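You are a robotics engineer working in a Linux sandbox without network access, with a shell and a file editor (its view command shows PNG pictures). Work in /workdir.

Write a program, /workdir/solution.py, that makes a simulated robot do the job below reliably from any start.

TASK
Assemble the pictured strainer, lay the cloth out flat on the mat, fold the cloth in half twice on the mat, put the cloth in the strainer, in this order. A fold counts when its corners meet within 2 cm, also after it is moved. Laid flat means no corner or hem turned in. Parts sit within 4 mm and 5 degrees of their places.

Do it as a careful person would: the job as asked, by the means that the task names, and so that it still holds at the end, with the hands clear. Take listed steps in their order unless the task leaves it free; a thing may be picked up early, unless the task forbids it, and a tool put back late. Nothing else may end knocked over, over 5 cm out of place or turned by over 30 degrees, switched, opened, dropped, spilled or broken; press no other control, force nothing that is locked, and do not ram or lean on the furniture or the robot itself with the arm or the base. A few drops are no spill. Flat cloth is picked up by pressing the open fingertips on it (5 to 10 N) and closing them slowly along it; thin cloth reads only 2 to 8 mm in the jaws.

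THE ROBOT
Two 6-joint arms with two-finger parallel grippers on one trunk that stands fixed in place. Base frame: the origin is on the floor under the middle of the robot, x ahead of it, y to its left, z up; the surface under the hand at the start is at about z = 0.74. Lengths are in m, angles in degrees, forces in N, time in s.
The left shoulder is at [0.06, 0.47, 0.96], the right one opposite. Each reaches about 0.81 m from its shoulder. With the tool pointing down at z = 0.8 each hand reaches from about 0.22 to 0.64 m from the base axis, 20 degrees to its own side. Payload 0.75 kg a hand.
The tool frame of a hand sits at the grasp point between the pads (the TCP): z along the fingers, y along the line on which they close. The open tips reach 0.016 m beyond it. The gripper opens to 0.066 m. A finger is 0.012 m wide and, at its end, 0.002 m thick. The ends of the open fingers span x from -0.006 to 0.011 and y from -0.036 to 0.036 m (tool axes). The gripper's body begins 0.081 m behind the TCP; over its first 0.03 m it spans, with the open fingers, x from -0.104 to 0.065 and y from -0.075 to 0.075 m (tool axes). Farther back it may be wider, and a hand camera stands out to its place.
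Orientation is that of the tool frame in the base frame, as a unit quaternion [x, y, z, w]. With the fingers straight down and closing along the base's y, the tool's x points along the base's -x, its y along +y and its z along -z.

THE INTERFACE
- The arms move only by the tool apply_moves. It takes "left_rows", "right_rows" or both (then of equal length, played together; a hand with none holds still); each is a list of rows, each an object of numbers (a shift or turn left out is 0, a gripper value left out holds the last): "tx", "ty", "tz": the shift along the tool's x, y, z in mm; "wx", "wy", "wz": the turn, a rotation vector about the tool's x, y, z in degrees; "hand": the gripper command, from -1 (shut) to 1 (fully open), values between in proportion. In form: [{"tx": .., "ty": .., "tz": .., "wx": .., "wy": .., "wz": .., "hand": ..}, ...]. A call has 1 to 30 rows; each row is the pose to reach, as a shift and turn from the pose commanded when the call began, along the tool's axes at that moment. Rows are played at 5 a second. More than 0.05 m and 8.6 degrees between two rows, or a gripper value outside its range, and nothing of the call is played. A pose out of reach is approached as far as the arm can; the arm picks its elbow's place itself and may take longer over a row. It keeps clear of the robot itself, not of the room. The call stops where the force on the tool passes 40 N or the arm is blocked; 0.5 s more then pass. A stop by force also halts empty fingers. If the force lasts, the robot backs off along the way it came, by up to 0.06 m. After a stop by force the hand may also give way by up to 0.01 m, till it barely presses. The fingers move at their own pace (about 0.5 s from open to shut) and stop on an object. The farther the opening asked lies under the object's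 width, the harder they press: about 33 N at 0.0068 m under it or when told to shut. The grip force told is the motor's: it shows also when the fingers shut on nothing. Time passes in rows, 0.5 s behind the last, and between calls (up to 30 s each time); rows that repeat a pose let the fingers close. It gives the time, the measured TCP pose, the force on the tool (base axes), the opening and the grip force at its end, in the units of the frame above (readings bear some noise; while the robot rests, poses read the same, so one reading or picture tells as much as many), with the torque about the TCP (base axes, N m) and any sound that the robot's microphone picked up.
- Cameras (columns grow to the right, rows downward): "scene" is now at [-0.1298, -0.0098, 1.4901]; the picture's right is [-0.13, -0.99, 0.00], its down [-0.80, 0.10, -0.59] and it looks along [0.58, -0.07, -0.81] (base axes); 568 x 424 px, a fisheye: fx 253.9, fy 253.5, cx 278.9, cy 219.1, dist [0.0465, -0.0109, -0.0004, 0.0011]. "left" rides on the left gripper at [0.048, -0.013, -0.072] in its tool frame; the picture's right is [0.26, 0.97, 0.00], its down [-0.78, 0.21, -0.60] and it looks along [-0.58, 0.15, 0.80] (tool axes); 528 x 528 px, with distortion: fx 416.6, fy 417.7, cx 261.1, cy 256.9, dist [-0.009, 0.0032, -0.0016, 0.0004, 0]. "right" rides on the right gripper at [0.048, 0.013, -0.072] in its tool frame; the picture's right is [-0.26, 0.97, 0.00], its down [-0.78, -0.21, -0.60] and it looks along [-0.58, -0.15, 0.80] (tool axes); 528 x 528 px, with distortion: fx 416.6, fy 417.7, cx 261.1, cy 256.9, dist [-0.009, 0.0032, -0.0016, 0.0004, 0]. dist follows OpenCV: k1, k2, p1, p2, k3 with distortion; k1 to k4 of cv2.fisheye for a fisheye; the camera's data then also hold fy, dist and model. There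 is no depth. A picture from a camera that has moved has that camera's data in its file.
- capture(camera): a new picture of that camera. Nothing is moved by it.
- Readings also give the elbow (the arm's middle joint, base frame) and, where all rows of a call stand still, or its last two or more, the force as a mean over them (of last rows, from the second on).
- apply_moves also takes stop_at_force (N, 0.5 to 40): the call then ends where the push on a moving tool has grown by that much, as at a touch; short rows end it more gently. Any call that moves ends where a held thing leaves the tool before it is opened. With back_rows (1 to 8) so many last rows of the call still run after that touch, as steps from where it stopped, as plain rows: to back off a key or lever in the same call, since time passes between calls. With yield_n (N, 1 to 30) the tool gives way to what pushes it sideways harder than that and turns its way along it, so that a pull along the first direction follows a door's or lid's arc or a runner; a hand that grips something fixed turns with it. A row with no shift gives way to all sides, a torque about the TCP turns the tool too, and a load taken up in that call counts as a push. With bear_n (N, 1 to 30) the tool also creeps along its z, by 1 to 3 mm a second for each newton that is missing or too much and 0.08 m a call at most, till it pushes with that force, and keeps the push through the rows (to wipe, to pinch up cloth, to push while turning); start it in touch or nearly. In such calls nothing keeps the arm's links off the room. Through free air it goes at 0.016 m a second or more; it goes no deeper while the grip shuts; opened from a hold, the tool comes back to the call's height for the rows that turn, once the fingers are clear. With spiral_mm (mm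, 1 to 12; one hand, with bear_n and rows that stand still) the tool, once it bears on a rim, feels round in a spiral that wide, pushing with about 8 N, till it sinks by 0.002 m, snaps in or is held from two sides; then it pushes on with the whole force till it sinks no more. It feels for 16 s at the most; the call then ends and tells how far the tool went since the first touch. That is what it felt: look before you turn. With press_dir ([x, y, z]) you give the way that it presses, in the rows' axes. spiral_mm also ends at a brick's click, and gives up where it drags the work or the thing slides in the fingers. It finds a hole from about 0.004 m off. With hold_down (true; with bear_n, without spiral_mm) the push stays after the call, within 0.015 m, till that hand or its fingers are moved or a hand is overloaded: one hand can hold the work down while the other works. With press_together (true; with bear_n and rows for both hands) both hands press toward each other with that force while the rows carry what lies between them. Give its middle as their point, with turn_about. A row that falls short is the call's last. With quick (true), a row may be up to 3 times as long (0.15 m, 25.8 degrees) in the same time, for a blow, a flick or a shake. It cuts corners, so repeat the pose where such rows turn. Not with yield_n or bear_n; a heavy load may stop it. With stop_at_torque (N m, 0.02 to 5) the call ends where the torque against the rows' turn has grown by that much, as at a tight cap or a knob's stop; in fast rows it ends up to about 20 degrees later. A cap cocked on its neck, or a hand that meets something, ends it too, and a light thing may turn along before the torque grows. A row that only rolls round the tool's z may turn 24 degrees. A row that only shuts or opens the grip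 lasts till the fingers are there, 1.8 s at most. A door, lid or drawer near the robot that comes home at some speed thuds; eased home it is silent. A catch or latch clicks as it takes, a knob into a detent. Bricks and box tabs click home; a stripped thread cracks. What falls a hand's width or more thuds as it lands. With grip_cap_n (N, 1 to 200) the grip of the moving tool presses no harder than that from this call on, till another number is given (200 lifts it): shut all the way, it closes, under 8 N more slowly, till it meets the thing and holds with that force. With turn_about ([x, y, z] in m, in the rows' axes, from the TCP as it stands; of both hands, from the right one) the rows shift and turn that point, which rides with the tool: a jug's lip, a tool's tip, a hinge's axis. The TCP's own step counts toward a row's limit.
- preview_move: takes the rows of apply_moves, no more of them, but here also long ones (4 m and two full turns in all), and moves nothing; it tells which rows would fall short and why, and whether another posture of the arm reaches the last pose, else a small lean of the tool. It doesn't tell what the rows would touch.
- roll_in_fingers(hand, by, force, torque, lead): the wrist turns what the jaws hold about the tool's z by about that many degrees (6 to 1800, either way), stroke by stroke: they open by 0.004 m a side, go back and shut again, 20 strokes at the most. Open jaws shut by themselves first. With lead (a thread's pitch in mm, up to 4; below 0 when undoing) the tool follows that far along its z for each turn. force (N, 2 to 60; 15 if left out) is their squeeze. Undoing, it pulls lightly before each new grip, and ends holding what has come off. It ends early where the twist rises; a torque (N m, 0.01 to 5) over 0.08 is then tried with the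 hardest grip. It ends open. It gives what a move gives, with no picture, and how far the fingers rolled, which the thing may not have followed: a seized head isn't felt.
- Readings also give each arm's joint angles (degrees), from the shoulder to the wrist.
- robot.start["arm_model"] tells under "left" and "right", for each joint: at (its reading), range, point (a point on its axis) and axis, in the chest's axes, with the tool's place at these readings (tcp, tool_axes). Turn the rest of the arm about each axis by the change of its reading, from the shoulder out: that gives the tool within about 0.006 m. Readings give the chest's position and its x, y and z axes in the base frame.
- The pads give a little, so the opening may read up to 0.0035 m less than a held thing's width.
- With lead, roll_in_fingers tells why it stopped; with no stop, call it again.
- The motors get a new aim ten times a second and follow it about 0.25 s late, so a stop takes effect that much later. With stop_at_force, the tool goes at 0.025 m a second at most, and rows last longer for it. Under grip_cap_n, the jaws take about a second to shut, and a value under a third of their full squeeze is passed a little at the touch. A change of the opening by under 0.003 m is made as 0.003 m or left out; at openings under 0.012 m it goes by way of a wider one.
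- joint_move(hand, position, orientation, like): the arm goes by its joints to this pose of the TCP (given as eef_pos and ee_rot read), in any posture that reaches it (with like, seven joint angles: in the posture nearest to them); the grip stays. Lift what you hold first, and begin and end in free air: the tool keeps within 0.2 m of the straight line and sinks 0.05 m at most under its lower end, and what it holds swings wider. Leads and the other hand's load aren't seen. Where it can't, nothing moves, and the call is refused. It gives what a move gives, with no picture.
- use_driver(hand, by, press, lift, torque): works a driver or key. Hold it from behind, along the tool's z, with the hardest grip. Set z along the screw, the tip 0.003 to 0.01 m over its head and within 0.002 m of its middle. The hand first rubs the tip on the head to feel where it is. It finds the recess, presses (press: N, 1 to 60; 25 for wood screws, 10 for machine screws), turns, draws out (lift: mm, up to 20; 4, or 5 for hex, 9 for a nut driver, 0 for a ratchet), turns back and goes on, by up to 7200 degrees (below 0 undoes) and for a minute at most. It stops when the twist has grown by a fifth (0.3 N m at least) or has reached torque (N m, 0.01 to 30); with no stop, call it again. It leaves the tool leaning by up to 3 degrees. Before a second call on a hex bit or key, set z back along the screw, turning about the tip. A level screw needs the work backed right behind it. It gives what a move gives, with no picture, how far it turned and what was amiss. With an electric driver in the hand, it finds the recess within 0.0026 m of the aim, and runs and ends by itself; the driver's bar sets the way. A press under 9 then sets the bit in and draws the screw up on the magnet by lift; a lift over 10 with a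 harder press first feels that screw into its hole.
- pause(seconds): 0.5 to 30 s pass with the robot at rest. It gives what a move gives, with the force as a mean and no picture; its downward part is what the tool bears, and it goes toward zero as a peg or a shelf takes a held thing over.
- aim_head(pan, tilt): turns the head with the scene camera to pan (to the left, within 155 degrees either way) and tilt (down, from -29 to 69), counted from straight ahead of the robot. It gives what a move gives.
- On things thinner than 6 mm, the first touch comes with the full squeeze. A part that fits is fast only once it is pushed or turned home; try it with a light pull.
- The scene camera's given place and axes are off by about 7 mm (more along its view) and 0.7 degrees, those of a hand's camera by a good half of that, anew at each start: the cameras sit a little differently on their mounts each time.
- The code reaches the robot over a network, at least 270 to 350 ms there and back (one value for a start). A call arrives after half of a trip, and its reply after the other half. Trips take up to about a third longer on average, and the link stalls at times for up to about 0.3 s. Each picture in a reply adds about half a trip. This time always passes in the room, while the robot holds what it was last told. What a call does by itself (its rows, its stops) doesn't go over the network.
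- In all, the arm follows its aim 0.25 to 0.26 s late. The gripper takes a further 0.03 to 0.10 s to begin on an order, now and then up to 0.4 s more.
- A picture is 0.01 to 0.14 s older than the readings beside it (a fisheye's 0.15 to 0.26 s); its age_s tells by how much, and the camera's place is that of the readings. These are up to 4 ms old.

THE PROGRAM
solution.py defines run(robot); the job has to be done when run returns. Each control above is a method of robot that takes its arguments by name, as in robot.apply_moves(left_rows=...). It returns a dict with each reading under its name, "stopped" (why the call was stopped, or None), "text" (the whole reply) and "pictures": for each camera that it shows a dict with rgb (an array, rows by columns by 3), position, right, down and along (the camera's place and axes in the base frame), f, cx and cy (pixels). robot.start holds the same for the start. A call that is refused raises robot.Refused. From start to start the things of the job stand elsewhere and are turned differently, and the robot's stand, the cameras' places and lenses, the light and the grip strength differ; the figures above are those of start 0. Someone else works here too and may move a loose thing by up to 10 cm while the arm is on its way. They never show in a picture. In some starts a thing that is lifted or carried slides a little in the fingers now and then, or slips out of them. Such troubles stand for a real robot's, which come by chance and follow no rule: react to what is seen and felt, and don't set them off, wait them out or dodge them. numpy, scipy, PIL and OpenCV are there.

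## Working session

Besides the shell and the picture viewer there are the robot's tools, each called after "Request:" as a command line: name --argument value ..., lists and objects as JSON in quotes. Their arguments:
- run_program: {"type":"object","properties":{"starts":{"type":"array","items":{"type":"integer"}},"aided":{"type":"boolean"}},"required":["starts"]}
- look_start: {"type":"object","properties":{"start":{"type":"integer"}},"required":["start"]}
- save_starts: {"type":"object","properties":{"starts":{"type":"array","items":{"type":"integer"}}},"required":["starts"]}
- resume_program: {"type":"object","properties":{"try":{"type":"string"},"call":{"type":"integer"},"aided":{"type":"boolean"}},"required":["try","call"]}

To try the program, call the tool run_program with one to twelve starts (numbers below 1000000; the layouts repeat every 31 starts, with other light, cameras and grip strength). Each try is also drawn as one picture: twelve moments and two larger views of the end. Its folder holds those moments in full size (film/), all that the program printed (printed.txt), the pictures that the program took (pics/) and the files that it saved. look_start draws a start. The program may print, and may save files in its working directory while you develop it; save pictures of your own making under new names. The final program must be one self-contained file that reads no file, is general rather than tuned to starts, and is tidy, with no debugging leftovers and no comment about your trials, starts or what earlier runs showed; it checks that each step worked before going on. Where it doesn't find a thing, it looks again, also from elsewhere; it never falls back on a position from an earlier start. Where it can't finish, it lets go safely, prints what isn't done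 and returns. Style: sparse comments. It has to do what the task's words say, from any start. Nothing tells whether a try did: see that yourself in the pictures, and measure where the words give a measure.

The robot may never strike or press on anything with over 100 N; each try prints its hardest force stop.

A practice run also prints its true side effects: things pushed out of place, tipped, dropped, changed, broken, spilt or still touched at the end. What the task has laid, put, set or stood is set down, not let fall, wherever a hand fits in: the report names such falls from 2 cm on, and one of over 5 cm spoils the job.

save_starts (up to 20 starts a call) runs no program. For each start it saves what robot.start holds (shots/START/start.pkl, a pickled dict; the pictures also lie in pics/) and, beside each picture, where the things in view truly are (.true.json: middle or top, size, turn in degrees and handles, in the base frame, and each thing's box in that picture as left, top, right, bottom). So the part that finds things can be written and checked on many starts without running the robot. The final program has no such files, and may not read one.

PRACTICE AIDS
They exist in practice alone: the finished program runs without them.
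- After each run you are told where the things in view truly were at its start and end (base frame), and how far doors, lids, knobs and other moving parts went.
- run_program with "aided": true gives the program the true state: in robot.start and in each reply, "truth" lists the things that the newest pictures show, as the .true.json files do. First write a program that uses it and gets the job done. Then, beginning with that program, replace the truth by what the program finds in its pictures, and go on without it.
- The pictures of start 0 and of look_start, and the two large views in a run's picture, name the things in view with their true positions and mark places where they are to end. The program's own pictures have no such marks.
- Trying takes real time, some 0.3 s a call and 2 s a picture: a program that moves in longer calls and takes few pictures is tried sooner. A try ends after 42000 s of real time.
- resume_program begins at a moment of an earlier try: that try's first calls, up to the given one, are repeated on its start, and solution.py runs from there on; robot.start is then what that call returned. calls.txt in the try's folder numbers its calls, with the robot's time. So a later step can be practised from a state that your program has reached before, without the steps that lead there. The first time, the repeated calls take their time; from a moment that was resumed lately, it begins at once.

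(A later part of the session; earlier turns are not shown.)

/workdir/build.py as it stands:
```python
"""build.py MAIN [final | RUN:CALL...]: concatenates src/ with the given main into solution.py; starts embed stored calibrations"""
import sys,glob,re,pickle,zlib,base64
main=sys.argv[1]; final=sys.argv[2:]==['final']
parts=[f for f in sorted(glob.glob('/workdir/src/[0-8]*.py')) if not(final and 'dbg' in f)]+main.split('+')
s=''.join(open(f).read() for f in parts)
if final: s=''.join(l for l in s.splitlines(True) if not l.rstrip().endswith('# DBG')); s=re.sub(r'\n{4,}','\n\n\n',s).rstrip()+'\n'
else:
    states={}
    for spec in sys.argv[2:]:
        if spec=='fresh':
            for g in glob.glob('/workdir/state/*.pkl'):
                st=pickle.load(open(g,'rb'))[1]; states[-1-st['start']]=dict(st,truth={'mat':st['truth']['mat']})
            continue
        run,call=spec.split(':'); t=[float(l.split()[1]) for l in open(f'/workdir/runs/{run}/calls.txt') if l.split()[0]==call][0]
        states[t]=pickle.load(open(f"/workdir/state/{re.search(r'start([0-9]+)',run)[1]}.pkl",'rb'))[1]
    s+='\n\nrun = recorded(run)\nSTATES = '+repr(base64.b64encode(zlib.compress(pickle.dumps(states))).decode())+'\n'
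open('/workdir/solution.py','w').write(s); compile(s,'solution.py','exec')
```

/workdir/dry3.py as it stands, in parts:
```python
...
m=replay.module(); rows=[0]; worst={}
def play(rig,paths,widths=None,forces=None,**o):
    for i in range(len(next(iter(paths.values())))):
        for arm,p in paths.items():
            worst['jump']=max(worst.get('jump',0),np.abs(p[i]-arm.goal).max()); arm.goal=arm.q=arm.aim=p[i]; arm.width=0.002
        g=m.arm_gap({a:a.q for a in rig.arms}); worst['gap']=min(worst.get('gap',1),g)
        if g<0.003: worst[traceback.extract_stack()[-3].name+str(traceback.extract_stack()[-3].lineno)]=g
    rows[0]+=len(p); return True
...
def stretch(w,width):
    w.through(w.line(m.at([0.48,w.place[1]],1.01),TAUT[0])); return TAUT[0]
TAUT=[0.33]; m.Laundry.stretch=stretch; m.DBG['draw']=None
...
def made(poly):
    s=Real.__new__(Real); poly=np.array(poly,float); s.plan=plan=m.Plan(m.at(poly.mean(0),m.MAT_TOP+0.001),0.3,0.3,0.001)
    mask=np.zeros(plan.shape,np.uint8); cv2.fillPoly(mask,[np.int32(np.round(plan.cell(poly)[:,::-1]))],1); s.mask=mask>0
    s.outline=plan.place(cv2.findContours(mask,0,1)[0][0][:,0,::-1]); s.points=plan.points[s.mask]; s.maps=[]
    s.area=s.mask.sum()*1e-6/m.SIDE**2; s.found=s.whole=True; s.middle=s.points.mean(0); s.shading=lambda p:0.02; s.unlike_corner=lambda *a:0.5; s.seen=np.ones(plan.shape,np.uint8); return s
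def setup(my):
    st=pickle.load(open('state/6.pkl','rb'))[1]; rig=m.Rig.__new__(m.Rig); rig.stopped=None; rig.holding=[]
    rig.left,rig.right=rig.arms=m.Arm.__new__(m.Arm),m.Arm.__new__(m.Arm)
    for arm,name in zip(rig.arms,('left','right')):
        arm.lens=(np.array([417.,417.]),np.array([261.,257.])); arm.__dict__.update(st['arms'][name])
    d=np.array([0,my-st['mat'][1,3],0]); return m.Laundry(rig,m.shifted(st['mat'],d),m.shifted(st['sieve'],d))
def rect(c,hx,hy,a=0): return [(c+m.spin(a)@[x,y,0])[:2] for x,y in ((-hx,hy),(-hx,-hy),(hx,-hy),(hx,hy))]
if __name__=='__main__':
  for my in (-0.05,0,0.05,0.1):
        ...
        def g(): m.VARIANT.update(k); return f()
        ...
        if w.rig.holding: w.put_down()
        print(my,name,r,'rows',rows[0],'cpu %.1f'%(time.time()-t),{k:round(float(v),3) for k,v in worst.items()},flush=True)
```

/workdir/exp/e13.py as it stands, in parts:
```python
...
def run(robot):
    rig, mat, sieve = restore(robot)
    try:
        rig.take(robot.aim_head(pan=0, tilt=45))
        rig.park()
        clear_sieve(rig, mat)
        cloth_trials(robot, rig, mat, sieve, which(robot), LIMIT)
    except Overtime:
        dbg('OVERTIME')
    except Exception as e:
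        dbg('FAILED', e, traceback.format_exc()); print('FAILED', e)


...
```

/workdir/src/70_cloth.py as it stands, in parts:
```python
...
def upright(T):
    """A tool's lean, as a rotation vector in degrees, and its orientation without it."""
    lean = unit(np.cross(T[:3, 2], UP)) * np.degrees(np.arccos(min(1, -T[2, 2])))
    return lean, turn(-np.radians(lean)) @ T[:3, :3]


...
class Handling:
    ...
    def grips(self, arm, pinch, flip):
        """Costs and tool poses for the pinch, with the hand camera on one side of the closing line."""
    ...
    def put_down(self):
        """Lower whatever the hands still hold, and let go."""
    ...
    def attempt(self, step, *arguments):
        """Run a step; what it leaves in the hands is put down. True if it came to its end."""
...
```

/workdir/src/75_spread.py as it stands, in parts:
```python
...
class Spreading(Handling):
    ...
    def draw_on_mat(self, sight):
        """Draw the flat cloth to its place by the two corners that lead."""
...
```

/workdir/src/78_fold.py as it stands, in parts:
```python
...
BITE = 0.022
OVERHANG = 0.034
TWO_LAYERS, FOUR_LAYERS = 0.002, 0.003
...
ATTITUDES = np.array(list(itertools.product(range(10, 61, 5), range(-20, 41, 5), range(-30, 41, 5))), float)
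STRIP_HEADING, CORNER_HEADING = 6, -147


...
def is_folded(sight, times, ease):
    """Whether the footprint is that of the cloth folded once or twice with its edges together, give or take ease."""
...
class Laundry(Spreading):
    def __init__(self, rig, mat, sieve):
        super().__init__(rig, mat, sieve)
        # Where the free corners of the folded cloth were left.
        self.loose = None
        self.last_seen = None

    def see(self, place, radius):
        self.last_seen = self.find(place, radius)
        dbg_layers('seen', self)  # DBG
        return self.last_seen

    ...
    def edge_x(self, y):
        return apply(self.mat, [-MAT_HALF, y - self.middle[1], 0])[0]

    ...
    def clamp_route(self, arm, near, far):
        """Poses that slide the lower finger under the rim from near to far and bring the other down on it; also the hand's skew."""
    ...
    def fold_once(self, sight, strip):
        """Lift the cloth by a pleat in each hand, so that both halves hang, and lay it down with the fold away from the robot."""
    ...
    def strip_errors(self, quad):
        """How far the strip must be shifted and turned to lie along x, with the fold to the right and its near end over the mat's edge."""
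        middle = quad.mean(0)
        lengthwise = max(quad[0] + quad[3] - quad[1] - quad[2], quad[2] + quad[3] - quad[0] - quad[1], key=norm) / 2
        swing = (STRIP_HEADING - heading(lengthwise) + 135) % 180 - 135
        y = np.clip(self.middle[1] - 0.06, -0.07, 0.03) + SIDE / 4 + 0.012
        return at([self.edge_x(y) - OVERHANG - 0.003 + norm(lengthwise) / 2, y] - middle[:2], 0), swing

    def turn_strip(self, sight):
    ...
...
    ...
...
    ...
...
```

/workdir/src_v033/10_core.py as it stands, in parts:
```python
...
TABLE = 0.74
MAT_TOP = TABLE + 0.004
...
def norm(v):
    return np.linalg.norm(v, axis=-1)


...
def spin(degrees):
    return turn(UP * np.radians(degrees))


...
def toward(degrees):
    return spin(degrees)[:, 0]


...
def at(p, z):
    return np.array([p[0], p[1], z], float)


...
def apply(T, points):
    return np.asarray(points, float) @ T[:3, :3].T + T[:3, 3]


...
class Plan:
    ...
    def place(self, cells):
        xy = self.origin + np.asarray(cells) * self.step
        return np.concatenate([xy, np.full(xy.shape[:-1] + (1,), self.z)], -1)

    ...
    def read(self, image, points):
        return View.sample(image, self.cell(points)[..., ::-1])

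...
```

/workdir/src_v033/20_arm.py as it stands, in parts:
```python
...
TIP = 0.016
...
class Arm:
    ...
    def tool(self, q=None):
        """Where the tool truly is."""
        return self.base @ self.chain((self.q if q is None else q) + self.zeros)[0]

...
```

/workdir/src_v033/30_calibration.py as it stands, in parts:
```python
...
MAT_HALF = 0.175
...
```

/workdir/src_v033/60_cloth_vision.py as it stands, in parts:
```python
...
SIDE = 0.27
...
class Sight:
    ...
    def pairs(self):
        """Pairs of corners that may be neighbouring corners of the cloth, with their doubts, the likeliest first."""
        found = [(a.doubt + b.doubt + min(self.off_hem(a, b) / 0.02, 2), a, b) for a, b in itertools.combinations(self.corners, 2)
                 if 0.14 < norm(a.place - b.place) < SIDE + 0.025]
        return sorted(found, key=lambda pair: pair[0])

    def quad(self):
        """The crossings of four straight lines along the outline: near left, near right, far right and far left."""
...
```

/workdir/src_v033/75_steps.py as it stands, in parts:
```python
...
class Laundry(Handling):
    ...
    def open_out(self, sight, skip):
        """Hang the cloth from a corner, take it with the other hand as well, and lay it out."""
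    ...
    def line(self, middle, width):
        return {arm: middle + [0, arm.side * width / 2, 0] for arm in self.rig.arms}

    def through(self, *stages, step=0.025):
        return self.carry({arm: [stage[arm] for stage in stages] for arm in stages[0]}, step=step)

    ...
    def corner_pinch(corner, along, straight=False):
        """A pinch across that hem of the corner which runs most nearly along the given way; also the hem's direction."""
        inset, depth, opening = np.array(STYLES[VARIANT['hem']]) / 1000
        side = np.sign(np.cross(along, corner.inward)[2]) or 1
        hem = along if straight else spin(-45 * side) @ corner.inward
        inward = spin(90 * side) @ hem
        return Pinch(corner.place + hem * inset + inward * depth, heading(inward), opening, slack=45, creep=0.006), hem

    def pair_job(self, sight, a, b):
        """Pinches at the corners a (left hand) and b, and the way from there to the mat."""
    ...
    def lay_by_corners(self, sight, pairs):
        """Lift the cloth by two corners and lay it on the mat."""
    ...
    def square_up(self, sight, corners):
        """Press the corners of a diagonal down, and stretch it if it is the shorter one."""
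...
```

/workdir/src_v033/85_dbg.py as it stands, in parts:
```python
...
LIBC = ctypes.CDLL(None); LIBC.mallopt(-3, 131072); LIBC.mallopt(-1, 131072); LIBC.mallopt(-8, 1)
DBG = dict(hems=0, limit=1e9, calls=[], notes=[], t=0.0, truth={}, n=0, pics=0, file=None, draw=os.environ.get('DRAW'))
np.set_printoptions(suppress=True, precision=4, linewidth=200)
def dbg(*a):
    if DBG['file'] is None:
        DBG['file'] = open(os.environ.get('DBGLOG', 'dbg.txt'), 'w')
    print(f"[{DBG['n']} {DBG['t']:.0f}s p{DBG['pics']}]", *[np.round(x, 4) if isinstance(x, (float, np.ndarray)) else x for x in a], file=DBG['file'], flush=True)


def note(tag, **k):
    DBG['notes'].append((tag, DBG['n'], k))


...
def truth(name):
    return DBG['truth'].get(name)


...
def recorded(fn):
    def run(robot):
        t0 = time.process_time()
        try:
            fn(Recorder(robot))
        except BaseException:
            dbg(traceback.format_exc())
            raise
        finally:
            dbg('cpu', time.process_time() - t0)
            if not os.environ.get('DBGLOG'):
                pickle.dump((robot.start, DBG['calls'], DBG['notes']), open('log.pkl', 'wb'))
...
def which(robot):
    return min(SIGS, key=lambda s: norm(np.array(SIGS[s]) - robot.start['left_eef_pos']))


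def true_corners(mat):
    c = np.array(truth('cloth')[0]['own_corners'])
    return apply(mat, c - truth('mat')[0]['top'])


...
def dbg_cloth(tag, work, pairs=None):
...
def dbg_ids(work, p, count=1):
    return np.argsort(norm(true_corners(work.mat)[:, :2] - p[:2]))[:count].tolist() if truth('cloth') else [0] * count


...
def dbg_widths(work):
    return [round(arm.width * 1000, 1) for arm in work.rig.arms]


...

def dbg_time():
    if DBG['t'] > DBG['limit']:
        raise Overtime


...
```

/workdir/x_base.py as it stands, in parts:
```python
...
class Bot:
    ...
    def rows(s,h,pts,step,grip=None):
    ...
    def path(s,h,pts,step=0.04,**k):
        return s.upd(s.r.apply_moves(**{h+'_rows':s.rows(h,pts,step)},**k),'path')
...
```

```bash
                if q is not None and q[4] > 0.3 and np.abs(q - joints).max() < 1.3:
                    break
            else:
                dbg('no side pose', arm.name, point, roll)  # DBG
                return None
            dbg('side', arm.name, point, int(roll), attitude, np.degrees(q).round()) if os.environ.get('LEGS') else None  # DBG
            poses, joints = poses + [T], q
        return poses

    def turnover(self, arm, start, skew, near, far):
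        """Poses that take the clamped corner at near over onto the one at far, and then the hand away."""
        first, along = tips(start), unit(far - near)
        last = at(first + along * ((far + near - 2 * first) @ along + 0.002), MAT_TOP + 0.016)
        s = np.array([0.08, 0.18, 0.3, 0.42, 0.54, 0.66, 0.78, 0.9, 1])
        arc = first + (last - first) * s[:, None] + np.sin(np.pi * s)[:, None] * UP * 0.095
        away = last + [(0, arm.side * y, z) for y, z in ((-0.003, 0.005), (BITE + 0.004, 0.006), (BITE + 0.01, 0.03), (BITE + 0.01, 0.07), (BITE + 0.01, 0.11))]
        for roll in (180, 165, 150):
            rolls = roll * np.r_[s + 0.08 * np.sin(2 * np.pi * s), 1, 1, 0.9, 0.8, 0.7]
            leans, skews = [60] * 7 + [55, 50, 50, 50, 45, 40, 35], np.r_[skew + (5 - skew) * s, [5] * 5]
            route = self.rolling_route(arm, np.r_[arc, away], rolls, leans, skews, arm.reach(start, margin=0))
            if route:
                dbg('turnover', arm.name, roll)  # DBG
                return route
        raise Failed('the hands do not reach across the cloth')

    def fold_again(self, sight, least):
        """Clamp the strip's near corners and lay them on its far ones."""
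        rig, quad = self.rig, sight.quad()
        clamps, routes = {}, {}
        for arm, rim in zip(rig.arms, (quad[[0, 3]], quad[[1, 2]])):
            clamps[arm], skew = self.clamp_route(arm, *rim)
            routes[arm] = self.turnover(arm, clamps[arm][-1], skew, *rim)
        if not (self.clamp(clamps, least) and rig.follow(part(routes, 0, -5), 0.014)):
            return False
        rig.settle(rig.arms, 0.002, 1, 2)
        self.unclamp(part(routes, -5))
        return True

    def pat(self, sight):
        """Press the stack of free corners down."""
        quad = sight.quad()
        outward = unit(quad[3] - quad.mean(0))
        return self.smooth({self.rig.left: Pinch(quad[3] - outward * 0.02, heading(outward), 0, slack=90, press=5)}, 0.013)

    def fold_twice(self, sight, ease):
        """Returns the sight of the folded cloth, or None if it has to be laid flat again."""
        strip = self.place - AWAY * 0.03
        done = self.attempt(self.fold_once, sight, strip)
        sight = self.see(strip, 0.17 if done else 0.19)
        self.loose = sight.quad()[0] if done else None
        for _ in range(6):
            if not is_folded(sight, 1, ease):
                break
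            shift, swing = self.strip_errors(sight.quad())
            dbg('strip errors', mm(shift), swing)  # DBG
            if (np.abs(shift) < [0.006, 0.012, 1]).all() and abs(swing) < 4:
                done = self.attempt(self.fold_again, sight, TWO_LAYERS - ease / 20)
                sight = self.see(sight.middle + AWAY * 0.068, 0.12) if done else self.see(sight.middle, 0.17)
            else:
                self.attempt(self.turn_strip, sight)
                sight = self.see(sight.middle + shift, 0.17)
            self.loose, ease = sight.quad()[3], max(ease, 0.003)
        if sight.area > 0.36:
            return None
        self.attempt(self.pat, sight)
        return self.see(sight.middle, 0.12)

    # ------------------------------------------------------------ stowing

    def sliding_route(self, arm, spot, place, swing, yaw):
        """Cost and poses that draw the open fingertips from the spot to the place, turning them by swing."""
        poses, cost, lean, joints = [], 0, 0, None
        for share in np.linspace(0, 1, 3 + int(abs(swing) / 25)):
            for lean in sorted(range(-28, 29, 4), key=lambda a: abs(a) + 0.5 * abs(a - lean)):
                T = standing(at(spot + (place - spot) * share ** 2, MAT_TOP + 0.004), tool_down(yaw + swing * share, lean), 0)
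                q = arm.reach(T, margin=3)
                if q is not None and (joints is None or np.abs(q - joints).max() < 1) and self.crowding(T) < 0.5:
                    break
            else:
                return np.inf, arm, None
            poses, cost, joints = poses + [T], cost + abs(lean), q
        return cost, arm, poses

    def slide(self, spot, place, swing):
        options = (self.sliding_route(arm, spot, place, swing, yaw) for arm in self.rig.arms for yaw in range(0, 360, 20))
        for cost, arm, poses in sorted(options, key=lambda option: option[0]):
            if poses and self.way_up({arm: poses[0]}) and self.way_up({arm: poses[-1]}):
                dbg('slide', arm.name, cost, spot, place, swing)  # DBG
                return self.drag({arm: poses}, FULL_OPEN)
        raise Failed('the hands do not reach across the cloth')

    def lift_into_sieve(self, sight, least):
        """Clamp the stack of free corners, and lay the cloth that hangs from it into the sieve."""
        rig, arm, way = self.rig, self.rig.right, toward(-135 + wrap(heading(self.sieve[:, 0]), 90))
        clamp = self.clamp_route(arm, *sight.quad()[1:3])[0]
        first = tips(clamp[-1])
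        path = landing(self.sieve[:3, 3] + way * 0.068 + UP * (MESH_HEIGHT + 0.016), way, 0.165, 0.015)
        points = [first + [0.005, 0.005, 0.03], first + [0.03, 0.03, 0.12], at(first + [0.06, 0.04, 0], path[0][2]), path[0] + UP * 0.02, *path[1:]]
        points += [path[-1] + (0, y, z) for y, z in ((0.002, 0.004), (-BITE - 0.002, 0.016), (-BITE - 0.008, 0.04), (-BITE - 0.008, 0.11))]
        routes = self.plan({arm: clamp[-1]}, {arm: points}, None, np.cross(toward(90), UP) * 35)[1]
        if not routes:
            raise Failed('the hand does not reach into the strainer')
        dbg('leans', [int(norm(upright(T)[0])) for T in routes[arm]])  # DBG
        if not (self.clamp({arm: clamp}, least) and rig.follow(part(routes, 0, 4), 0.018)):
            return False
        rig.rest(0.8)
        dbg_layers('hung', self); DBG['pics_on'] and rig.look()  # DBG
        if not (self.has_cloth() and rig.follow(part(routes, 4, -4), 0.016) and self.has_cloth()):
            return False
        self.unclamp(part(routes, -4))
        return True

    def stow(self, sight, ease):
        """Turn the folded cloth's free corners out over the mat's edge and lift it by them into the sieve. True if it was let go there."""
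        for _ in range(7):
            quad = sight.quad()
            middle, self.loose = quad.mean(0), min(quad, key=lambda p: norm(p - self.loose))
            if not is_folded(sight, 2, ease):
                return False
            swing = (CORNER_HEADING - heading(self.loose - middle) + 160) % 360 - 160
            y, ease = self.middle[1] + 0.035, max(ease, 0.003)
            corner = spin(swing) @ (self.loose - middle)
            place = at([self.edge_x(y) - OVERHANG - 0.004 - corner[0], y], MAT_TOP)
            dbg('packet errors', mm(place - middle), swing)  # DBG
            if abs(swing) < 7 and abs(self.loose[0] - (place + corner)[0]) < 0.007 and abs(place[1] - middle[1]) < 0.02:
                if self.attempt(self.lift_into_sieve, sight, FOUR_LAYERS - ease / 20):
                    return True
                place = middle
            elif self.attempt(self.slide, middle, place, swing):
                self.loose = place + corner
            sight = self.see(place, 0.12)
        return False

    def lies_in_sieve(self, ease):
        sight = self.see(self.sieve[:3, 3], 0.12)
        dbg('in sieve', square_distance(self.sieve, sight.outline).max(), is_folded(sight, 2, ease))  # DBG
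        return True  # DBG
        return square_distance(self.sieve, sight.outline).max() < 0.108 and is_folded(sight, 2, ease + 0.004)
EOF
cat > src/90_main.py <<'EOF'


# ---------------------------------------------------------------- the job

STEPS = ['assemble the strainer', 'lay the cloth flat', 'fold the cloth twice', 'put the cloth in the strainer']


def do_laundry(work, done):
    """A cloth that does not come out neatly is laid flat again; each time the limits are eased a little."""
    work.last_seen = work.find()
    for ease in (0, 0.001, 0.003, 0.006, 0.02):
        del done[1:]
        sight = work.spread(work.last_seen, work.loose)
        dbg_cloth('FLAT', work)  # DBG
        done.append(STEPS[1])
        work.attempt(work.find_strainer)
        sight = work.fold_twice(sight, ease)
        if sight and is_folded(sight, 2, ease):
            done.append(STEPS[2])
            work.attempt(work.find_strainer)
            if work.stow(sight, ease) and work.lies_in_sieve(ease):
                return done.append(STEPS[3])
        dbg('AGAIN', ease)  # DBG
    raise Failed('the cloth did not come out neatly')


def run(robot):
    rig, done = Rig(robot), []
    try:
        mat = calibrate(rig)
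        sieve = assemble(rig, mat)
        done.append(STEPS[0])
        dbg_keep(rig, mat, sieve)  # DBG
        do_laundry(Laundry(rig, mat, sieve), done)
    except (Failed, robot.Refused) as trouble:
        dbg('FAILED', traceback.format_exc())  # DBG
        print(f'Stopped because {trouble}. Not done: {", ".join(STEPS[len(done):])}.')
    with contextlib.suppress(Failed, robot.Refused):
        rig.park()
EOF
grep -n "state" *.py | head
```

```text
build.py:8:    states={}
build.py:11:            for g in glob.glob('/workdir/state/*.pkl'):
build.py:12:                st=pickle.load(open(g,'rb'))[1]; states[-1-st['start']]=dict(st,truth={'mat':st['truth']['mat']})
build.py:15:        states[t]=pickle.load(open(f"/workdir/state/{re.search(r'start([0-9]+)',run)[1]}.pkl",'rb'))[1]
build.py:16:    s+='\n\nrun = recorded(run)\nSTATES = '+repr(base64.b64encode(zlib.compress(pickle.dumps(states))).decode())+'\n'
dry3.py:24:    st=pickle.load(open('state/6.pkl','rb'))[1]; rig=m.Rig.__new__(m.Rig); rig.stopped=None; rig.holding=[]
snap.py:1:"""snap.py RUN...: stores the calibration of a try in state/ for resumed experiments"""
snap.py:9:    pickle.dump((key,st),open(f"state/{st['start']}.pkl",'wb')); print(run,key,fake.i)
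solution.py:400:    """Kinematics, calibration and command state of one arm. Joint angles are as the motors read them."""
solution.py:2290:    states = pickle.loads(zlib.decompress(base64.b64decode(STATES)))
```

```bash
cd /workdir; python3 - <<'EOF'
p='src/78_fold.py'; s=open(p).read()
s=s.replace("OVERHANG = 0.034","OVERHANG = 0.033").replace("- OVERHANG - 0.003 + norm","- OVERHANG + norm").replace("- OVERHANG - 0.004 - corner[0]","- OVERHANG - 0.005 - corner[0]")
open(p,'w').write(s)
p='src/85_dbg.py'; s=open(p).read()
s=s.replace("DBG = dict(hems=0,","DBG = dict(pics_on=True, zed=None, hems=0,")
s+='''

def dbg_mark(work, quad):
    if truth('cloth'):
        nl, nr, fr, fl = [dbg_ids(work, p)[0] for p in quad]
        DBG['zed'] = (fr, nr), (fl, nl)
        dbg_cloth('marked', work)


def dbg_layers(tag, work):
    """Held pair, free pair (top minus bottom), held minus free, heights from the bottom layer up."""
    if not truth('cloth') or not DBG['zed']:
        return dbg('Z', tag, dbg_widths(work))
    c = true_corners(work.mat)
    (hb, ht), (fb, ft) = DBG['zed']
    i = lambda v: np.round(np.asarray(v) * 1000).astype(int).tolist()
    held, free = (c[hb] + c[ht]) / 2, (c[fb] + c[ft]) / 2
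    dbg('Z', tag, 'held', i(c[ht] - c[hb]), 'free', i(c[ft] - c[fb]), 'h-f', i(held - free), 'h', i(held[:2] - [work.middle[0] - MAT_HALF, work.middle[1]]),
        'z', i(c[[fb, ft, ht, hb], 2] - MAT_TOP), 'most', int(1000 * norm(c[:, None] - c[None]).max()), dbg_widths(work))


def dbg_trouble(step):
    def run(*a):
        try:
            return step(*a)
        except Overtime:
            raise
        except Exception as e:
            dbg('TROUBLE', repr(e), [f.name for f in traceback.extract_tb(e.__traceback__)][1:])
            raise
    return run


def dbg_lower_tip(arm):
    return round(1000 * (apply(arm.tool(), [[0, y * (arm.width / 2 + 0.002), TIP] for y in (1, -1)])[:, 2].min() - TABLE), 1)


def dbg_keep(rig, mat, sieve):
    dbg('ASSEMBLED')
    if not os.environ.get('DBGLOG'):
        pickle.dump((DBG['t'], dict(start=which(rig.robot), scene=(rig.scene_error, rig.scene_balance), arms={a.name: dict(a.__dict__) for a in rig.arms},
                                    mat=mat, sieve=sieve, truth=DBG['truth'])), open('state.pkl', 'wb'))
    note('cal', mat=mat, cams={a.name: (a.balance, a.fingers) for a in rig.arms} | {'scene': (rig.scene_balance, None)}, true_mat=truth('mat') and np.array(truth('mat')[0]['top']))
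'''
s=s.replace('''def dbg_time():
    if DBG['t'] > DBG['limit']:
        raise Overtime
''','''def dbg_time():
    if DBG['t'] > DBG['limit'] or os.path.exists('/workdir/STOP'):
        raise Overtime
''')
s=s.replace('''        except BaseException:
            dbg(traceback.format_exc())''','''        except Overtime:
            dbg('OVERTIME')
        except BaseException:
            dbg(traceback.format_exc())''')
open(p,'w').write(s)
s=open('dry3.py').read()
s=s[:s.index("if __name__")].replace("w.through(w.line(m.at([0.48,w.place[1]],1.01),TAUT[0]))","w.through(w.line(m.at([0.45,w.place[1]+.015],1.01),TAUT[0]))").replace("arm.width=0.002","arm.width=0.0035")
s=s.replace("rig.stopped=None; rig.holding=[]","rig.stopped=None; rig.holding=[]; rig.robot=type('R',(),dict(Refused=KeyError))")
open('dry3.py','w').write(s)
EOF
cat > dry8.py <<'EOF'
from dry3 import *
mys=[float(a) for a in sys.argv[1:] if a[-1].isdigit() and a[0] in '-0'] or (-0.05,0,0.05,0.1); names=[a for a in sys.argv[1:] if a[0].isalpha()]
for my in mys:
    w=setup(my); p=w.place; nxt=[None]; m.Sight=lambda *a,**k:nxt[0]
    def corner(k):
        def f():
            way=np.array([0,1.,0]); sd=np.cross(m.UP,way); tip=np.array([0.42,min(my,-.01)+k,0])
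            nxt[0]=made([q[:2] for q in(tip,tip+(way+sd)*.08,tip+way*.3,tip+(way-sd)*.08)])
            w.look(np.array([0.6,my+0.33,0.74])); return w.open_out(made([(0.68,my+0.38),(0.58,my+0.39),(0.55,my+0.3),(0.57,my+0.25),(0.6,my+0.23),(0.66,my+0.27)]).corners,False)
        return f
    def hem(poly,k=0):
        s=made(poly); w.look(s.middle); return w.lay_by_corners(s,[q for q in s.pairs() if not k or (q[1].place+q[2].place)[0]*k>2*k*s.middle[0]+.1][:3],m.HEM_GRIPS[0])
    def sq(k):
        def f():
            q=np.array(rect(p,.135,.135,2)); q[2:,1]+=0.02*(1-2*k); w.look(p); return w.square_up(made(q),k)
        return f
    strip=p-m.AWAY*.03
    s0=made(rect(strip,.069,.137,1)); shift,swing=w.strip_errors(s0.quad()); c=strip+shift
    s1=lambda d=(0,0,0),a=0:made(rect(c+d,.137,.069,m.STRIP_HEADING+a))
    pk=lambda c,a:made(rect(c,.069,.069,a)); c2=c+m.toward(m.STRIP_HEADING)*.068
    c3=m.at([w.edge_x(my+.035)-.038+.0814,my+.035],m.MAT_TOP)
    steps=dict(corner=corner(0),tri=lambda:hem([(0.30,my+0.2),(0.30,my-0.12),(0.385,my-0.173),(0.53,my+0.057)]),far=lambda:hem(rect(p,.135,.135),1),near=lambda:hem(rect(p,.135,.135),-1),
        sq0=sq(0),sq1=sq(1),
        **{f'onmat_{i}':(lambda d=d:(w.look(p),w.draw_on_mat(made(rect(p+d,.136,.136,4))))[1]) for i,d in enumerate([(-.04,0,0),(0,.04,0),(0,-.04,0),(.04,0,0)])},
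        one=lambda:(w.look(p),w.fold_once(made(rect(p,.136,.136,2)),strip))[1],
        turn=lambda:(w.look(strip,.17),w.turn_strip(s0))[1],
        turn_2=lambda:(w.look(strip,.17),w.turn_strip(made(rect(strip+[.012,.01,0],.069,.137,-4))))[1],
        turn_3=lambda:(w.look(strip,.17),w.turn_strip(made(rect(strip-[.012,.01,0],.069,.137,5))))[1],
        turn_b=lambda:(w.look(c,.17),w.turn_strip(s1((.012,0,0),6)))[1],
        two=lambda:(w.look(c,.17),w.fold_again(s1(),.002))[1],
        two_l=lambda:(w.look(c,.17),w.fold_again(s1((.005,.011,0),3.5),.002))[1],
        two_r=lambda:(w.look(c,.17),w.fold_again(s1((-.005,-.011,0),-3.5),.002))[1],
        two_r2=lambda:(w.look(c,.17),w.fold_again(s1((-.005,-.011,0),3.5),.002))[1],
        two_back=lambda:(w.look(c,.17),w.fold_again(s1(),.004))[1],
        pat=lambda:(w.look(c2,.12),w.pat(pk(c2,6)))[1],
        slide=lambda:(w.look(c2,.12),w.slide(c2,c3,162))[1],slide_b=lambda:(w.look(c3,.12),w.slide(c3+[.01,0,0],c3,8))[1],
        stow=lambda:(w.look(c3,.12),w.lift_into_sieve(pk(c3,-12),.003))[1],stow_l=lambda:(w.look(c3,.12),w.lift_into_sieve(pk(c3+[0,.019,0],-6),.003))[1],
        stow_r=lambda:(w.look(c3,.12),w.lift_into_sieve(pk(c3-[0,.019,0],-18),.003))[1],
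        look=lambda:w.look(w.sieve[:3,3],.12) and True)
    for name,f in steps.items():
        if names and name not in names and name.split('_')[0] not in names: continue
        TAUT[0]=0.33; rows[0]=0; worst.clear(); t=time.time(); m.dbg('=====',my,name)
        try: r=f()
        except m.Failed as e: r='FAILED '+str(e); m.dbg(traceback.format_exc()); w.rig.holding=[]
        if w.rig.holding: w.put_down()
        print(my,name,r if isinstance(r,(bool,str)) else '-','rows',rows[0],'cpu %.1f'%(time.time()-t),{k:round(float(v),3) for k,v in worst.items()},flush=True)
EOF
python3 build.py src/90_main.py && (timeout 550 python3 dry8.py -0.05 > /tmp/d1.txt 2>&1 & DBGX=1 timeout 550 python3 dry8.py 0.1 > /tmp/d2.txt 2>&1; wait; cat /tmp/d1.txt /tmp/d2.txt)
```

```text
-0.05 corner True rows 189 cpu 1.6 {'jump': 0.253, 'gap': 0.111}
-0.05 tri True rows 101 cpu 5.2 {'jump': 0.23, 'gap': 0.011}
-0.05 far True rows 120 cpu 2.5 {'jump': 0.157, 'gap': 0.013}
-0.05 near True rows 117 cpu 3.9 {'jump': 0.124, 'gap': 0.019}
-0.05 sq0 True rows 61 cpu 3.3 {'jump': 0.199, 'gap': 0.013}
-0.05 sq1 True rows 55 cpu 3.0 {'jump': 0.131, 'gap': 0.02}
-0.05 onmat_0 True rows 49 cpu 3.7 {'jump': 0.163, 'gap': 0.012}
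-0.05 onmat_1 FAILED the hands do not reach across the cloth rows 11 cpu 2.2 {'jump': 0.13, 'gap': 0.02}
-0.05 onmat_2 True rows 38 cpu 2.7 {'jump': 0.219, 'gap': 0.011}
-0.05 onmat_3 True rows 56 cpu 4.5 {'jump': 0.314, 'gap': 0.007}
-0.05 one True rows 110 cpu 3.2 {'jump': 0.179, 'gap': 0.015}
-0.05 turn True rows 79 cpu 21.3 {'jump': 0.318, 'gap': 0.009}
-0.05 turn_2 True rows 83 cpu 16.9 {'jump': 0.263, 'gap': 0.008}
-0.05 turn_3 True rows 85 cpu 16.5 {'jump': 0.273, 'gap': 0.007}
-0.05 turn_b True rows 65 cpu 5.0 {'jump': 0.172, 'gap': 0.01}
-0.05 two True rows 103 cpu 0.7 {'jump': 0.167, 'gap': 0.012}
-0.05 two_l True rows 109 cpu 0.6 {'jump': 0.169, 'gap': 0.011}
-0.05 two_r True rows 112 cpu 0.6 {'jump': 0.169, 'gap': 0.012}
-0.05 two_r2 True rows 111 cpu 0.6 {'jump': 0.167, 'gap': 0.012}
-0.05 two_back False rows 84 cpu 0.6 {'jump': 0.129, 'gap': 0.012}
-0.05 pat True rows 61 cpu 1.7 {'jump': 0.214, 'gap': 0.016}
-0.05 slide True rows 81 cpu 1.0 {'jump': 0.169, 'gap': 0.016}
-0.05 slide_b True rows 89 cpu 0.7 {'jump': 0.13, 'gap': 0.37}
-0.05 stow True rows 147 cpu 0.7 {'jump': 0.197, 'gap': 0.37}
-0.05 stow_l True rows 127 cpu 0.6 {'jump': 0.202, 'gap': 0.37}
-0.05 stow_r True rows 126 cpu 0.6 {'jump': 0.195, 'gap': 0.37}
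-0.05 look True rows 8 cpu 0.2 {'jump': 0.103, 'gap': 0.756}
0.1 corner True rows 200 cpu 1.7 {'jump': 0.284, 'gap': 0.112}
0.1 tri True rows 103 cpu 4.7 {'jump': 0.177, 'gap': 0.014}
0.1 far FAILED no two corners of the cloth are in reach rows 21 cpu 1.3 {'jump': 0.14, 'gap': 0.019}
0.1 near True rows 98 cpu 4.0 {'jump': 0.127, 'gap': 0.019}
0.1 sq0 True rows 64 cpu 2.7 {'jump': 0.184, 'gap': 0.006}
0.1 sq1 True rows 53 cpu 3.6 {'jump': 0.167, 'gap': 0.017}
0.1 onmat_0 True rows 46 cpu 3.3 {'jump': 0.203, 'gap': 0.019}
0.1 onmat_1 True rows 52 cpu 3.0 {'jump': 0.183, 'gap': 0.015}
0.1 onmat_2 True rows 49 cpu 2.5 {'jump': 0.234, 'gap': 0.017}
0.1 onmat_3 True rows 52 cpu 4.3 {'jump': 0.157, 'gap': 0.019}
0.1 one True rows 110 cpu 3.0 {'jump': 0.228, 'gap': 0.019}
0.1 turn True rows 74 cpu 11.5 {'jump': 0.555, 'gap': 0.011}
0.1 turn_2 True rows 81 cpu 10.1 {'jump': 0.299, 'gap': 0.011}
0.1 turn_3 True rows 84 cpu 16.0 {'jump': 0.534, 'gap': 0.011}
0.1 turn_b True rows 58 cpu 4.5 {'jump': 0.253, 'gap': 0.012}
0.1 two True rows 99 cpu 0.7 {'jump': 0.246, 'gap': 0.026}
0.1 two_l True rows 115 cpu 1.5 {'jump': 0.304, 'gap': 0.023}
0.1 two_r FAILED the hands do not reach the mat's edge rows 25 cpu 0.4 {'jump': 0.089, 'gap': 0.025}
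0.1 two_r2 FAILED the hands do not reach the mat's edge rows 1 cpu 0.4 {'jump': 0.0, 'gap': 0.045}
0.1 two_back False rows 62 cpu 0.6 {'jump': 0.113, 'gap': 0.026}
0.1 pat True rows 62 cpu 2.2 {'jump': 0.165, 'gap': 0.071}
0.1 slide True rows 73 cpu 0.6 {'jump': 0.157, 'gap': 0.461}
0.1 slide_b True rows 32 cpu 0.5 {'jump': 0.192, 'gap': 0.493}
0.1 stow True rows 137 cpu 0.5 {'jump': 0.352, 'gap': 0.335}
0.1 stow_l True rows 135 cpu 0.5 {'jump': 0.371, 'gap': 0.307}
0.1 stow_r True rows 133 cpu 0.5 {'jump': 0.331, 'gap': 0.307}
0.1 look True rows 10 cpu 0.2 {'jump': 0.08, 'gap': 0.617}
```

```bash
cd /workdir; LEGS=1 python3 dry8.py 0.1 -0.05 turn two_l two 2>&1 | tail -0; grep -E "=====|draw \[|turnover|clamp |side right" /tmp/dbg.txt | sed 's/^\[[^]]*\] //' | awk '/=====/{n++} {print}' | grep -v "side right" | head -60; grep -A45 "===== 0.1 two$" /tmp/dbg.txt | grep -E "side right|no side" | sed 's/^\[[^]]*\] //'
```

```text
===== 0.1 turn
draw [[28, 20, 12, 7, 0, 4, 4, 4, 4], [0, 0, 0, 4, 7, 12, 19, 16, 15]]
```

```bash
cd /workdir; LEGS=1 python3 dry8.py 0.1 -0.05 turn two_l two >/dev/null 2>&1; grep -E "=====|draw \[|turnover|clamp |side right" /tmp/dbg.txt | sed 's/^\[[^]]*\] //' | grep -v "side right" | head -64 | cut -c1-150; grep -A40 "===== 0.1 two$" /tmp/dbg.txt | grep -E "side right|no side" | sed 's/^\[[^]]*\] //'
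```

```text
===== 0.1 turn
draw [[28, 20, 12, 7, 0, 4, 4, 4, 4], [0, 0, 0, 4, 7, 12, 19, 16, 15]]
===== 0.1 turn_2
draw [[28, 19, 15, 11, 8, 0, 4, 4, 4], [0, 0, 4, 4, 7, 15, 19, 15, 15]]
===== 0.1 turn_3
draw [[28, 15, 11, 7, 8, 3, 4, 3, 3], [0, 0, 0, 0, 4, 11, 19, 16, 15]]
===== 0.1 turn_b
draw [[0, 0, 0, 0], [27, 23, 23, 24]]
===== 0.1 two
clamp left 55 0 [0.2766 0.1436 0.7546]
turnover left 180
clamp right 40 0 [0.2777 0.0519 0.7543]
turnover right 180
===== 0.1 two_l
clamp left 55 0 [0.2766 0.1473 0.7546]
turnover left 180
clamp right 40 0 [0.2776 0.0544 0.7543]
turnover right 165
===== 0.1 two_r
clamp left 55 0 [0.2766 0.1397 0.7546]
turnover left 180
===== 0.1 two_r2
clamp left 55 0 [0.2768 0.1271 0.7546]
turnover left 180
===== 0.1 two_back
clamp left 55 0 [0.2766 0.1436 0.7546]
turnover left 180
clamp right 40 0 [0.2777 0.0519 0.7543]
turnover right 180
===== -0.05 turn
draw [[27, 19, 11, 12, 15, 19, 36, 32, 32], [0, 0, 0, 4, 4, 7, 7, 4, 4]]
===== -0.05 turn_2
draw [[27, 19, 11, 12, 16, 20, 36, 32, 32], [0, 0, 0, 4, 4, 7, 7, 4, 4]]
===== -0.05 turn_3
draw [[28, 15, 11, 7, 16, 19, 40, 32, 28], [0, 0, 0, 4, 4, 7, 4, 0, 4]]
===== -0.05 turn_b
draw [[40, 40, 40, 40], [8, 7, 7, 7]]
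===== -0.05 two
clamp left 55 5 [0.2759 0.0436 0.7546]
turnover left 180
clamp right 55 0 [ 0.2771 -0.0484  0.7546]
turnover right 180
===== -0.05 two_l
clamp left 55 5 [0.2759 0.0473 0.7546]
turnover left 180
clamp right 55 0 [ 0.277  -0.046   0.7546]
turnover right 180
===== -0.05 two_r
clamp left 55 5 [0.2759 0.0397 0.7546]
turnover left 180
clamp right 55 0 [ 0.2771 -0.0522  0.7546]
turnover right 180
===== -0.05 two_r2
clamp left 55 5 [0.2761 0.0271 0.7546]
turnover left 180
clamp right 55 0 [ 0.2773 -0.0663  0.7546]
turnover right 180
===== -0.05 two_back
clamp left 55 5 [0.2759 0.0436 0.7546]
turnover left 180
clamp right 55 0 [ 0.2771 -0.0484  0.7546]
turnover right 180
side right [0.2964 0.0539 0.7784] 21 [50.  0.  0.] [ 56.  40. 101. 101.  28. -17.]
side right [0.3197 0.0564 0.8062] 45 [45.  0.  0.] [55. 38. 94. 71. 28. 38.]
side right [0.3478 0.0594 0.8329] 67 [45.  0.  0.] [52. 38. 89. 60. 32. 71.]
side right [0.3758 0.0624 0.8487] 82 [50.  0.  0.] [49. 39. 85. 67. 35. 78.]
side right [0.4039 0.0654 0.8516] 93 [50.  0.  0.] [47. 42. 79. 62. 39. 94.]
side right [0.4319 0.0684 0.8413] 106 [50.  0.  5.] [ 44.  49.  67.  57.  47. 108.]
side right [0.46   0.0714 0.8193] 126 [50. -5.  5.] [ 42.  59.  49.  47.  56. 138.]
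side right [0.488  0.0744 0.7888] 153 [50.  0.  5.] [ 40.  66.  43.  53.  53. 160.]
side right [0.5114 0.0769 0.76  ] 180 [55. 10.  5.] [ 41.  67.  50.  68.  39. 171.]
side right [0.5114 0.0799 0.765 ] 180 [55. 10.  5.] [ 41.  67.  50.  66.  39. 172.]
side right [0.5114 0.0509 0.766 ] 180 [55. 10.  5.] [ 38.  62.  59.  73.  39. 163.]
side right [0.5114 0.0449 0.79  ] 162 [50.  0.  5.] [ 37.  66.  43.  53.  56. 165.]
side right [0.5114 0.0449 0.83  ] 144 [40.  0.  5.] [ 39.  66.  31.  35.  66. 166.]
side right [0.5114 0.0449 0.87  ] 125 [40.  0.  5.] [ 39.  64.  26.  34.  71. 152.]
```

```bash
cd /workdir; for d in runs/033_start*; do echo "$d: $(grep -E "clamp (left|right)|Z clamped" $d/dbg.txt | sed 's/^\[[^]]*\] //' | sed -E 's/Z clamped.*most [0-9]+//' | sed -E 's/\[ ?0\.2[0-9]+ +([-0-9.]+) +0\.75[0-9]*\]/\1/' | head -6 | tr '\n' ';')"; done
cat > an49.py <<'EOF'
from dry3 import *
for my in (-0.05,0,0.05,0.1):
    w=setup(my); out=[]
    for dy in np.arange(-0.08,0.021,0.01):
        y=my+dy; near=m.at([w.edge_x(y)-.026,y-.002],m.MAT_TOP); far=near+m.toward(6)*.274; txt=''
        for arm,d in ((w.rig.right,0),(w.rig.left,1)):
            a,b=near+d*m.toward(96)*.138,far+d*m.toward(96)*.138
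            try:
                r,sk=w.clamp_route(arm,a,b); txt+='%d/%d'%(round(m.norm(m.upright(r[-1])[0])),sk)
                t=w.turnover(arm,r[-1],sk,a,b); T=t[8]; txt+=' L%d z%.2f '%(m.norm(m.upright(T)[0]),T[2,1])
            except m.Failed: txt+=' -- '
            txt+='| '
        print(my,'dy %.2f'%dy,txt)
EOF
python3 an49.py
```

```text
runs/033_start0: clamp left 55 5 0.046;clamp right 55 0 -0.0468; [2.6, 2.6];clamp right 55 0 -0.0653; [65.8, 3.4];clamp right 55 0 -0.065;
runs/033_start10: clamp left 55 5 0.0493;clamp right 55 5 -0.0483; [1.4, 2.8];
runs/033_start2: clamp left 55 0 0.1048;clamp right 45 0 0.0112; [2.9, 2.5];clamp right 55 0 0.034; [65.9, 2.9];
runs/033_start3: clamp left 55 0 0.0438;clamp right 55 0 -0.0483; [2.2, 2.7];clamp right 55 0 -0.065; [66.0, 1.8];
runs/033_start4: clamp left 55 0 0.104;clamp right 45 0 0.0106; [2.9, 2.5];clamp right 55 15 0.0289; [65.9, 3.2];clamp right 55 15 0.0294;
runs/033_start5: 
runs/033_start6: 
runs/033_start7: clamp left 55 5 0.0448;clamp right 55 5 -0.0452; [2.9, 2.4];clamp right 55 15 -0.0692; [66.0, 2.7];
runs/033_start8: clamp left 55 5 0.0459;clamp right 55 0 -0.0484; [2.7, 2.7];clamp right 55 0 -0.0599; [65.9, 2.4];
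runs/033_start9: clamp left 55 5 0.0673;clamp right 45 0 -0.0372; [2.7, 2.7];
-0.05 dy -0.08  -- | 55/5 L50 z0.77 | 
-0.05 dy -0.07 40/0 L50 z-0.77 | 55/5 L50 z0.77 | 
-0.05 dy -0.06 45/0 L50 z-0.77 | 55/5 L50 z0.77 | 
-0.05 dy -0.05 50/0 L50 z-0.77 | 55/5 L50 z0.77 | 
-0.05 dy -0.04 55/0 L50 z-0.77 | 55/5 L50 z0.77 | 
-0.05 dy -0.03 55/0 L50 z-0.77 | 55/5 L50 z0.77 | 
-0.05 dy -0.02 55/0 L50 z-0.77 | 55/5 L50 z0.77 | 
-0.05 dy -0.01 55/0 L50 z-0.77 | 55/5 L50 z0.77 | 
-0.05 dy -0.00 55/0 L50 z-0.77 | 55/5 L50 z0.77 | 
-0.05 dy 0.01 55/0 L50 z-0.77 | 55/5 L50 z0.77 | 
-0.05 dy 0.02 55/0 L54 z-0.82 | 55/5 L50 z0.77 | 
0 dy -0.08  -- | 55/5 L50 z0.77 | 
0 dy -0.07 40/0 L50 z-0.77 | 55/5 L50 z0.77 | 
0 dy -0.06 45/0 L50 z-0.77 | 55/5 L50 z0.77 | 
0 dy -0.05 50/0 L50 z-0.77 | 55/5 L50 z0.77 | 
0 dy -0.04 55/0 L50 z-0.77 | 55/5 L50 z0.77 | 
0 dy -0.03 55/0 L54 z-0.82 | 55/5 L50 z0.77 | 
0 dy -0.02 55/0 L54 z-0.82 | 55/5 L50 z0.77 | 
0 dy -0.01 55/0 L54 z-0.82 | 55/0 L50 z0.77 | 
0 dy -0.00 55/0 L54 z-0.82 | 55/0 L50 z0.77 | 
0 dy 0.01 55/0 L55 z-0.82 | 55/0 L50 z0.77 | 
0 dy 0.02 55/0 L55 z-0.82 | 55/0 L50 z0.77 | 
0.05 dy -0.08  -- | 55/5 L50 z0.77 | 
0.05 dy -0.07 40/0 L50 z-0.77 | 55/0 L50 z0.77 | 
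0.05 dy -0.06 45/0 L54 z-0.82 | 55/0 L50 z0.77 | 
0.05 dy -0.05 50/0 L54 z-0.82 | 55/0 L50 z0.77 | 
0.05 dy -0.04 55/0 L55 z-0.82 | 55/0 L50 z0.77 | 
0.05 dy -0.03 55/0 L55 z-0.82 | 55/0 L50 z0.77 | 
0.05 dy -0.02 55/0 L55 z-0.82 | 55/0 L50 z0.77 | 
0.05 dy -0.01 55/0 L56 z-0.82 | 55/0 L50 z0.77 | 
0.05 dy -0.00 55/0 L56 z-0.82 | 55/0 L50 z0.77 | 
0.05 dy 0.01 55/0 L55 z-0.74 | 55/0 L50 z0.77 | 
0.05 dy 0.02 55/0 L55 z-0.68 | 55/0 L50 z0.77 | 
0.1 dy -0.08  -- | 55/0 L50 z0.77 | 
0.1 dy -0.07 40/0 L55 z-0.82 | 55/0 L50 z0.77 | 
0.1 dy -0.06 45/0 L56 z-0.82 | 55/0 L50 z0.77 | 
0.1 dy -0.05 50/0 L56 z-0.82 | 55/0 L50 z0.77 | 
0.1 dy -0.04 55/0 L55 z-0.74 | 55/0 L50 z0.77 | 
0.1 dy -0.03 55/0 L55 z-0.68 | 55/0 L50 z0.77 | 
0.1 dy -0.02 55/0 -- | 55/0 L50 z0.77 | 
0.1 dy -0.01 55/0 -- | 55/0 L50 z0.77 | 
0.1 dy -0.00 55/0 -- | 55/0 L50 z0.77 | 
0.1 dy 0.01 55/0 -- | 55/0 L50 z0.77 | 
0.1 dy 0.02 55/0 -- | 55/0 L50 z0.77 | 
```

```bash
cd /workdir; python3 - <<'EOF'
p='src/78_fold.py'; s=open(p).read()
def rep(a,b):
    global s
    assert a in s,a
    s=s.replace(a,b)
rep("STRIP_HEADING, CORNER_HEADING = 6, -147\n","CORNER_HEADING = -147\n")
rep('''        # Where the free corners''','''        # The strip lies a little askew for the fingers, and as far from the strainer as the right hand reaches.
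        y = self.middle[1]
        self.strip_heading = 6 - 240 * max(0, y - 0.1)
        self.strip_y = y + max(-0.03 - 0.22 * y, -0.055) + (spin(self.strip_heading) @ [SIDE / 2, SIDE / 4, 0])[1]
        # Where the free corners''')
rep("STRIP_HEADING","self.strip_heading")
rep('''        y = np.clip(self.middle[1] - 0.06, -0.07, 0.03) + SIDE / 4 + 0.012
        return at([self.edge_x(y) - OVERHANG + norm(lengthwise) / 2, y] - middle[:2], 0), swing''',
'''        return at([self.edge_x(self.strip_y) - OVERHANG + norm(lengthwise) / 2, self.strip_y] - middle[:2], 0), swing''')
rep('''        for _ in range(6):
            if not is_folded(sight, 1, ease):''','''        tolerance = 1
        for _ in range(7):
            if not is_folded(sight, 1, ease):''')
rep('''            if (np.abs(shift) < [0.006, 0.012, 1]).all() and abs(swing) < 4:
                done = self.attempt(self.fold_again, sight, TWO_LAYERS - ease / 20)
''','''            if max(abs(shift[0]) / 0.006, abs(shift[1]) / 0.012, abs(swing) / 4) < tolerance:
                done, tolerance = self.attempt(self.fold_again, sight, TWO_LAYERS - ease / 20), 0.5
''')
rep('''                sight = self.see(sight.middle + shift, 0.17)
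''','''                sight, tolerance = self.see(sight.middle + shift, 0.17), max(tolerance, 0.75) + 0.25
''')
open(p,'w').write(s)
EOF
sed -i 's/m.STRIP_HEADING/w.strip_heading/g' dry8.py; python3 build.py src/90_main.py; LEGS=1 python3 dry8.py 0.1 far; grep -vE "^ |Trace|^$" /tmp/dbg.txt | cut -c1-170 | head -20
```

```text
0.1 far FAILED no two corners of the cloth are in reach rows 14 cpu 1.2 {'jump': 0.1, 'gap': 0.019}
[0 0s p0] ===== 0.1 far
[0 0s p0] hem inf [-1, -1] [0, 0] True far
sol.Failed: no two corners of the cloth are in reach
```

```bash
cd /workdir; cat > /tmp/t.py <<'EOF'
import sys; sys.path.insert(0,'/workdir')
from dry3 import *
for my in (-0.05,0.05,0.1,0.15):
  w=setup(my); p=w.place
  for dx,dy in ((0,0),(-.012,0),(0,-.01),(0,.015),(.015,0)):
    s=made(rect(p+[dx,dy,0],.135,.135)); a,b=sorted([c for c in s.corners if c.place[0]>s.middle[0]],key=lambda c:-c.place[1])
    out=[]
    for arm,c,al in ((w.rig.left,a,-1),(w.rig.right,b,1)):
        pin=m.corner_pinch(c,np.array([0,al,0.]),m.HEM_GRIPS[0],True)[0]
        out.append([ (round(min([g[0] for g in w.grips(arm,pin,f)]+[99]),1)) for f in (90,-90)])
    print(my,dx,dy,out,round(w.pair_job(s,a,b,m.HEM_GRIPS[0])[0],1))
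EOF
python3 /tmp/t.py
```

```text
-0.05 0 0 [[np.float64(2.1), np.float64(2.7)], [np.float64(1.2), np.float64(0.7)]] 4.1
-0.05 -0.012 0 [[np.float64(1.4), np.float64(2.1)], [np.float64(1.0), np.float64(0.5)]] 3.1
-0.05 0 -0.01 [[np.float64(2.3), np.float64(3.0)], [np.float64(1.0), np.float64(0.5)]] 4.0
-0.05 0 0.015 [[np.float64(1.8), np.float64(2.4)], [np.float64(1.4), np.float64(0.9)]] 4.0
-0.05 0.015 0 [[np.float64(3.4), np.float64(4.2)], [np.float64(3.1), np.float64(2.6)]] 7.3
0.05 0 0 [[np.float64(0.9), np.float64(1.4)], [np.float64(5.4), np.float64(2.7)]] 4.6
0.05 -0.012 0 [[np.float64(0.5), np.float64(1.0)], [np.float64(1.9), np.float64(1.2)]] 2.7
0.05 0 -0.01 [[np.float64(0.9), np.float64(1.4)], [np.float64(4.5), np.float64(2.7)]] 4.6
0.05 0 0.015 [[np.float64(0.7), np.float64(1.2)], [np.float64(3.2), np.float64(2.6)]] 4.6
0.05 0.015 0 [[np.float64(2.9), np.float64(3.4)], [np.float64(4.9), np.float64(3.5)]] 7.7
0.1 0 0 [[np.float64(0.5), np.float64(1.0)], [99, 99]] inf
0.1 -0.012 0 [[np.float64(0.5), np.float64(1.0)], [99, 99]] inf
0.1 0 -0.01 [[np.float64(0.5), np.float64(1.0)], [99, 99]] inf
0.1 0 0.015 [[np.float64(0.5), np.float64(1.0)], [99, 99]] inf
0.1 0.015 0 [[np.float64(1.9), np.float64(2.4)], [99, 99]] inf
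0.15 0 0 [[np.float64(0.6), np.float64(0.9)], [99, 99]] inf
0.15 -0.012 0 [[np.float64(0.6), np.float64(0.9)], [99, 99]] inf
0.15 0 -0.01 [[np.float64(0.5), np.float64(1.0)], [99, 99]] inf
0.15 0 0.015 [[np.float64(0.6), np.float64(0.9)], [99, 99]] inf
0.15 0.015 0 [[np.float64(2.0), np.float64(2.4)], [99, 99]] inf
```

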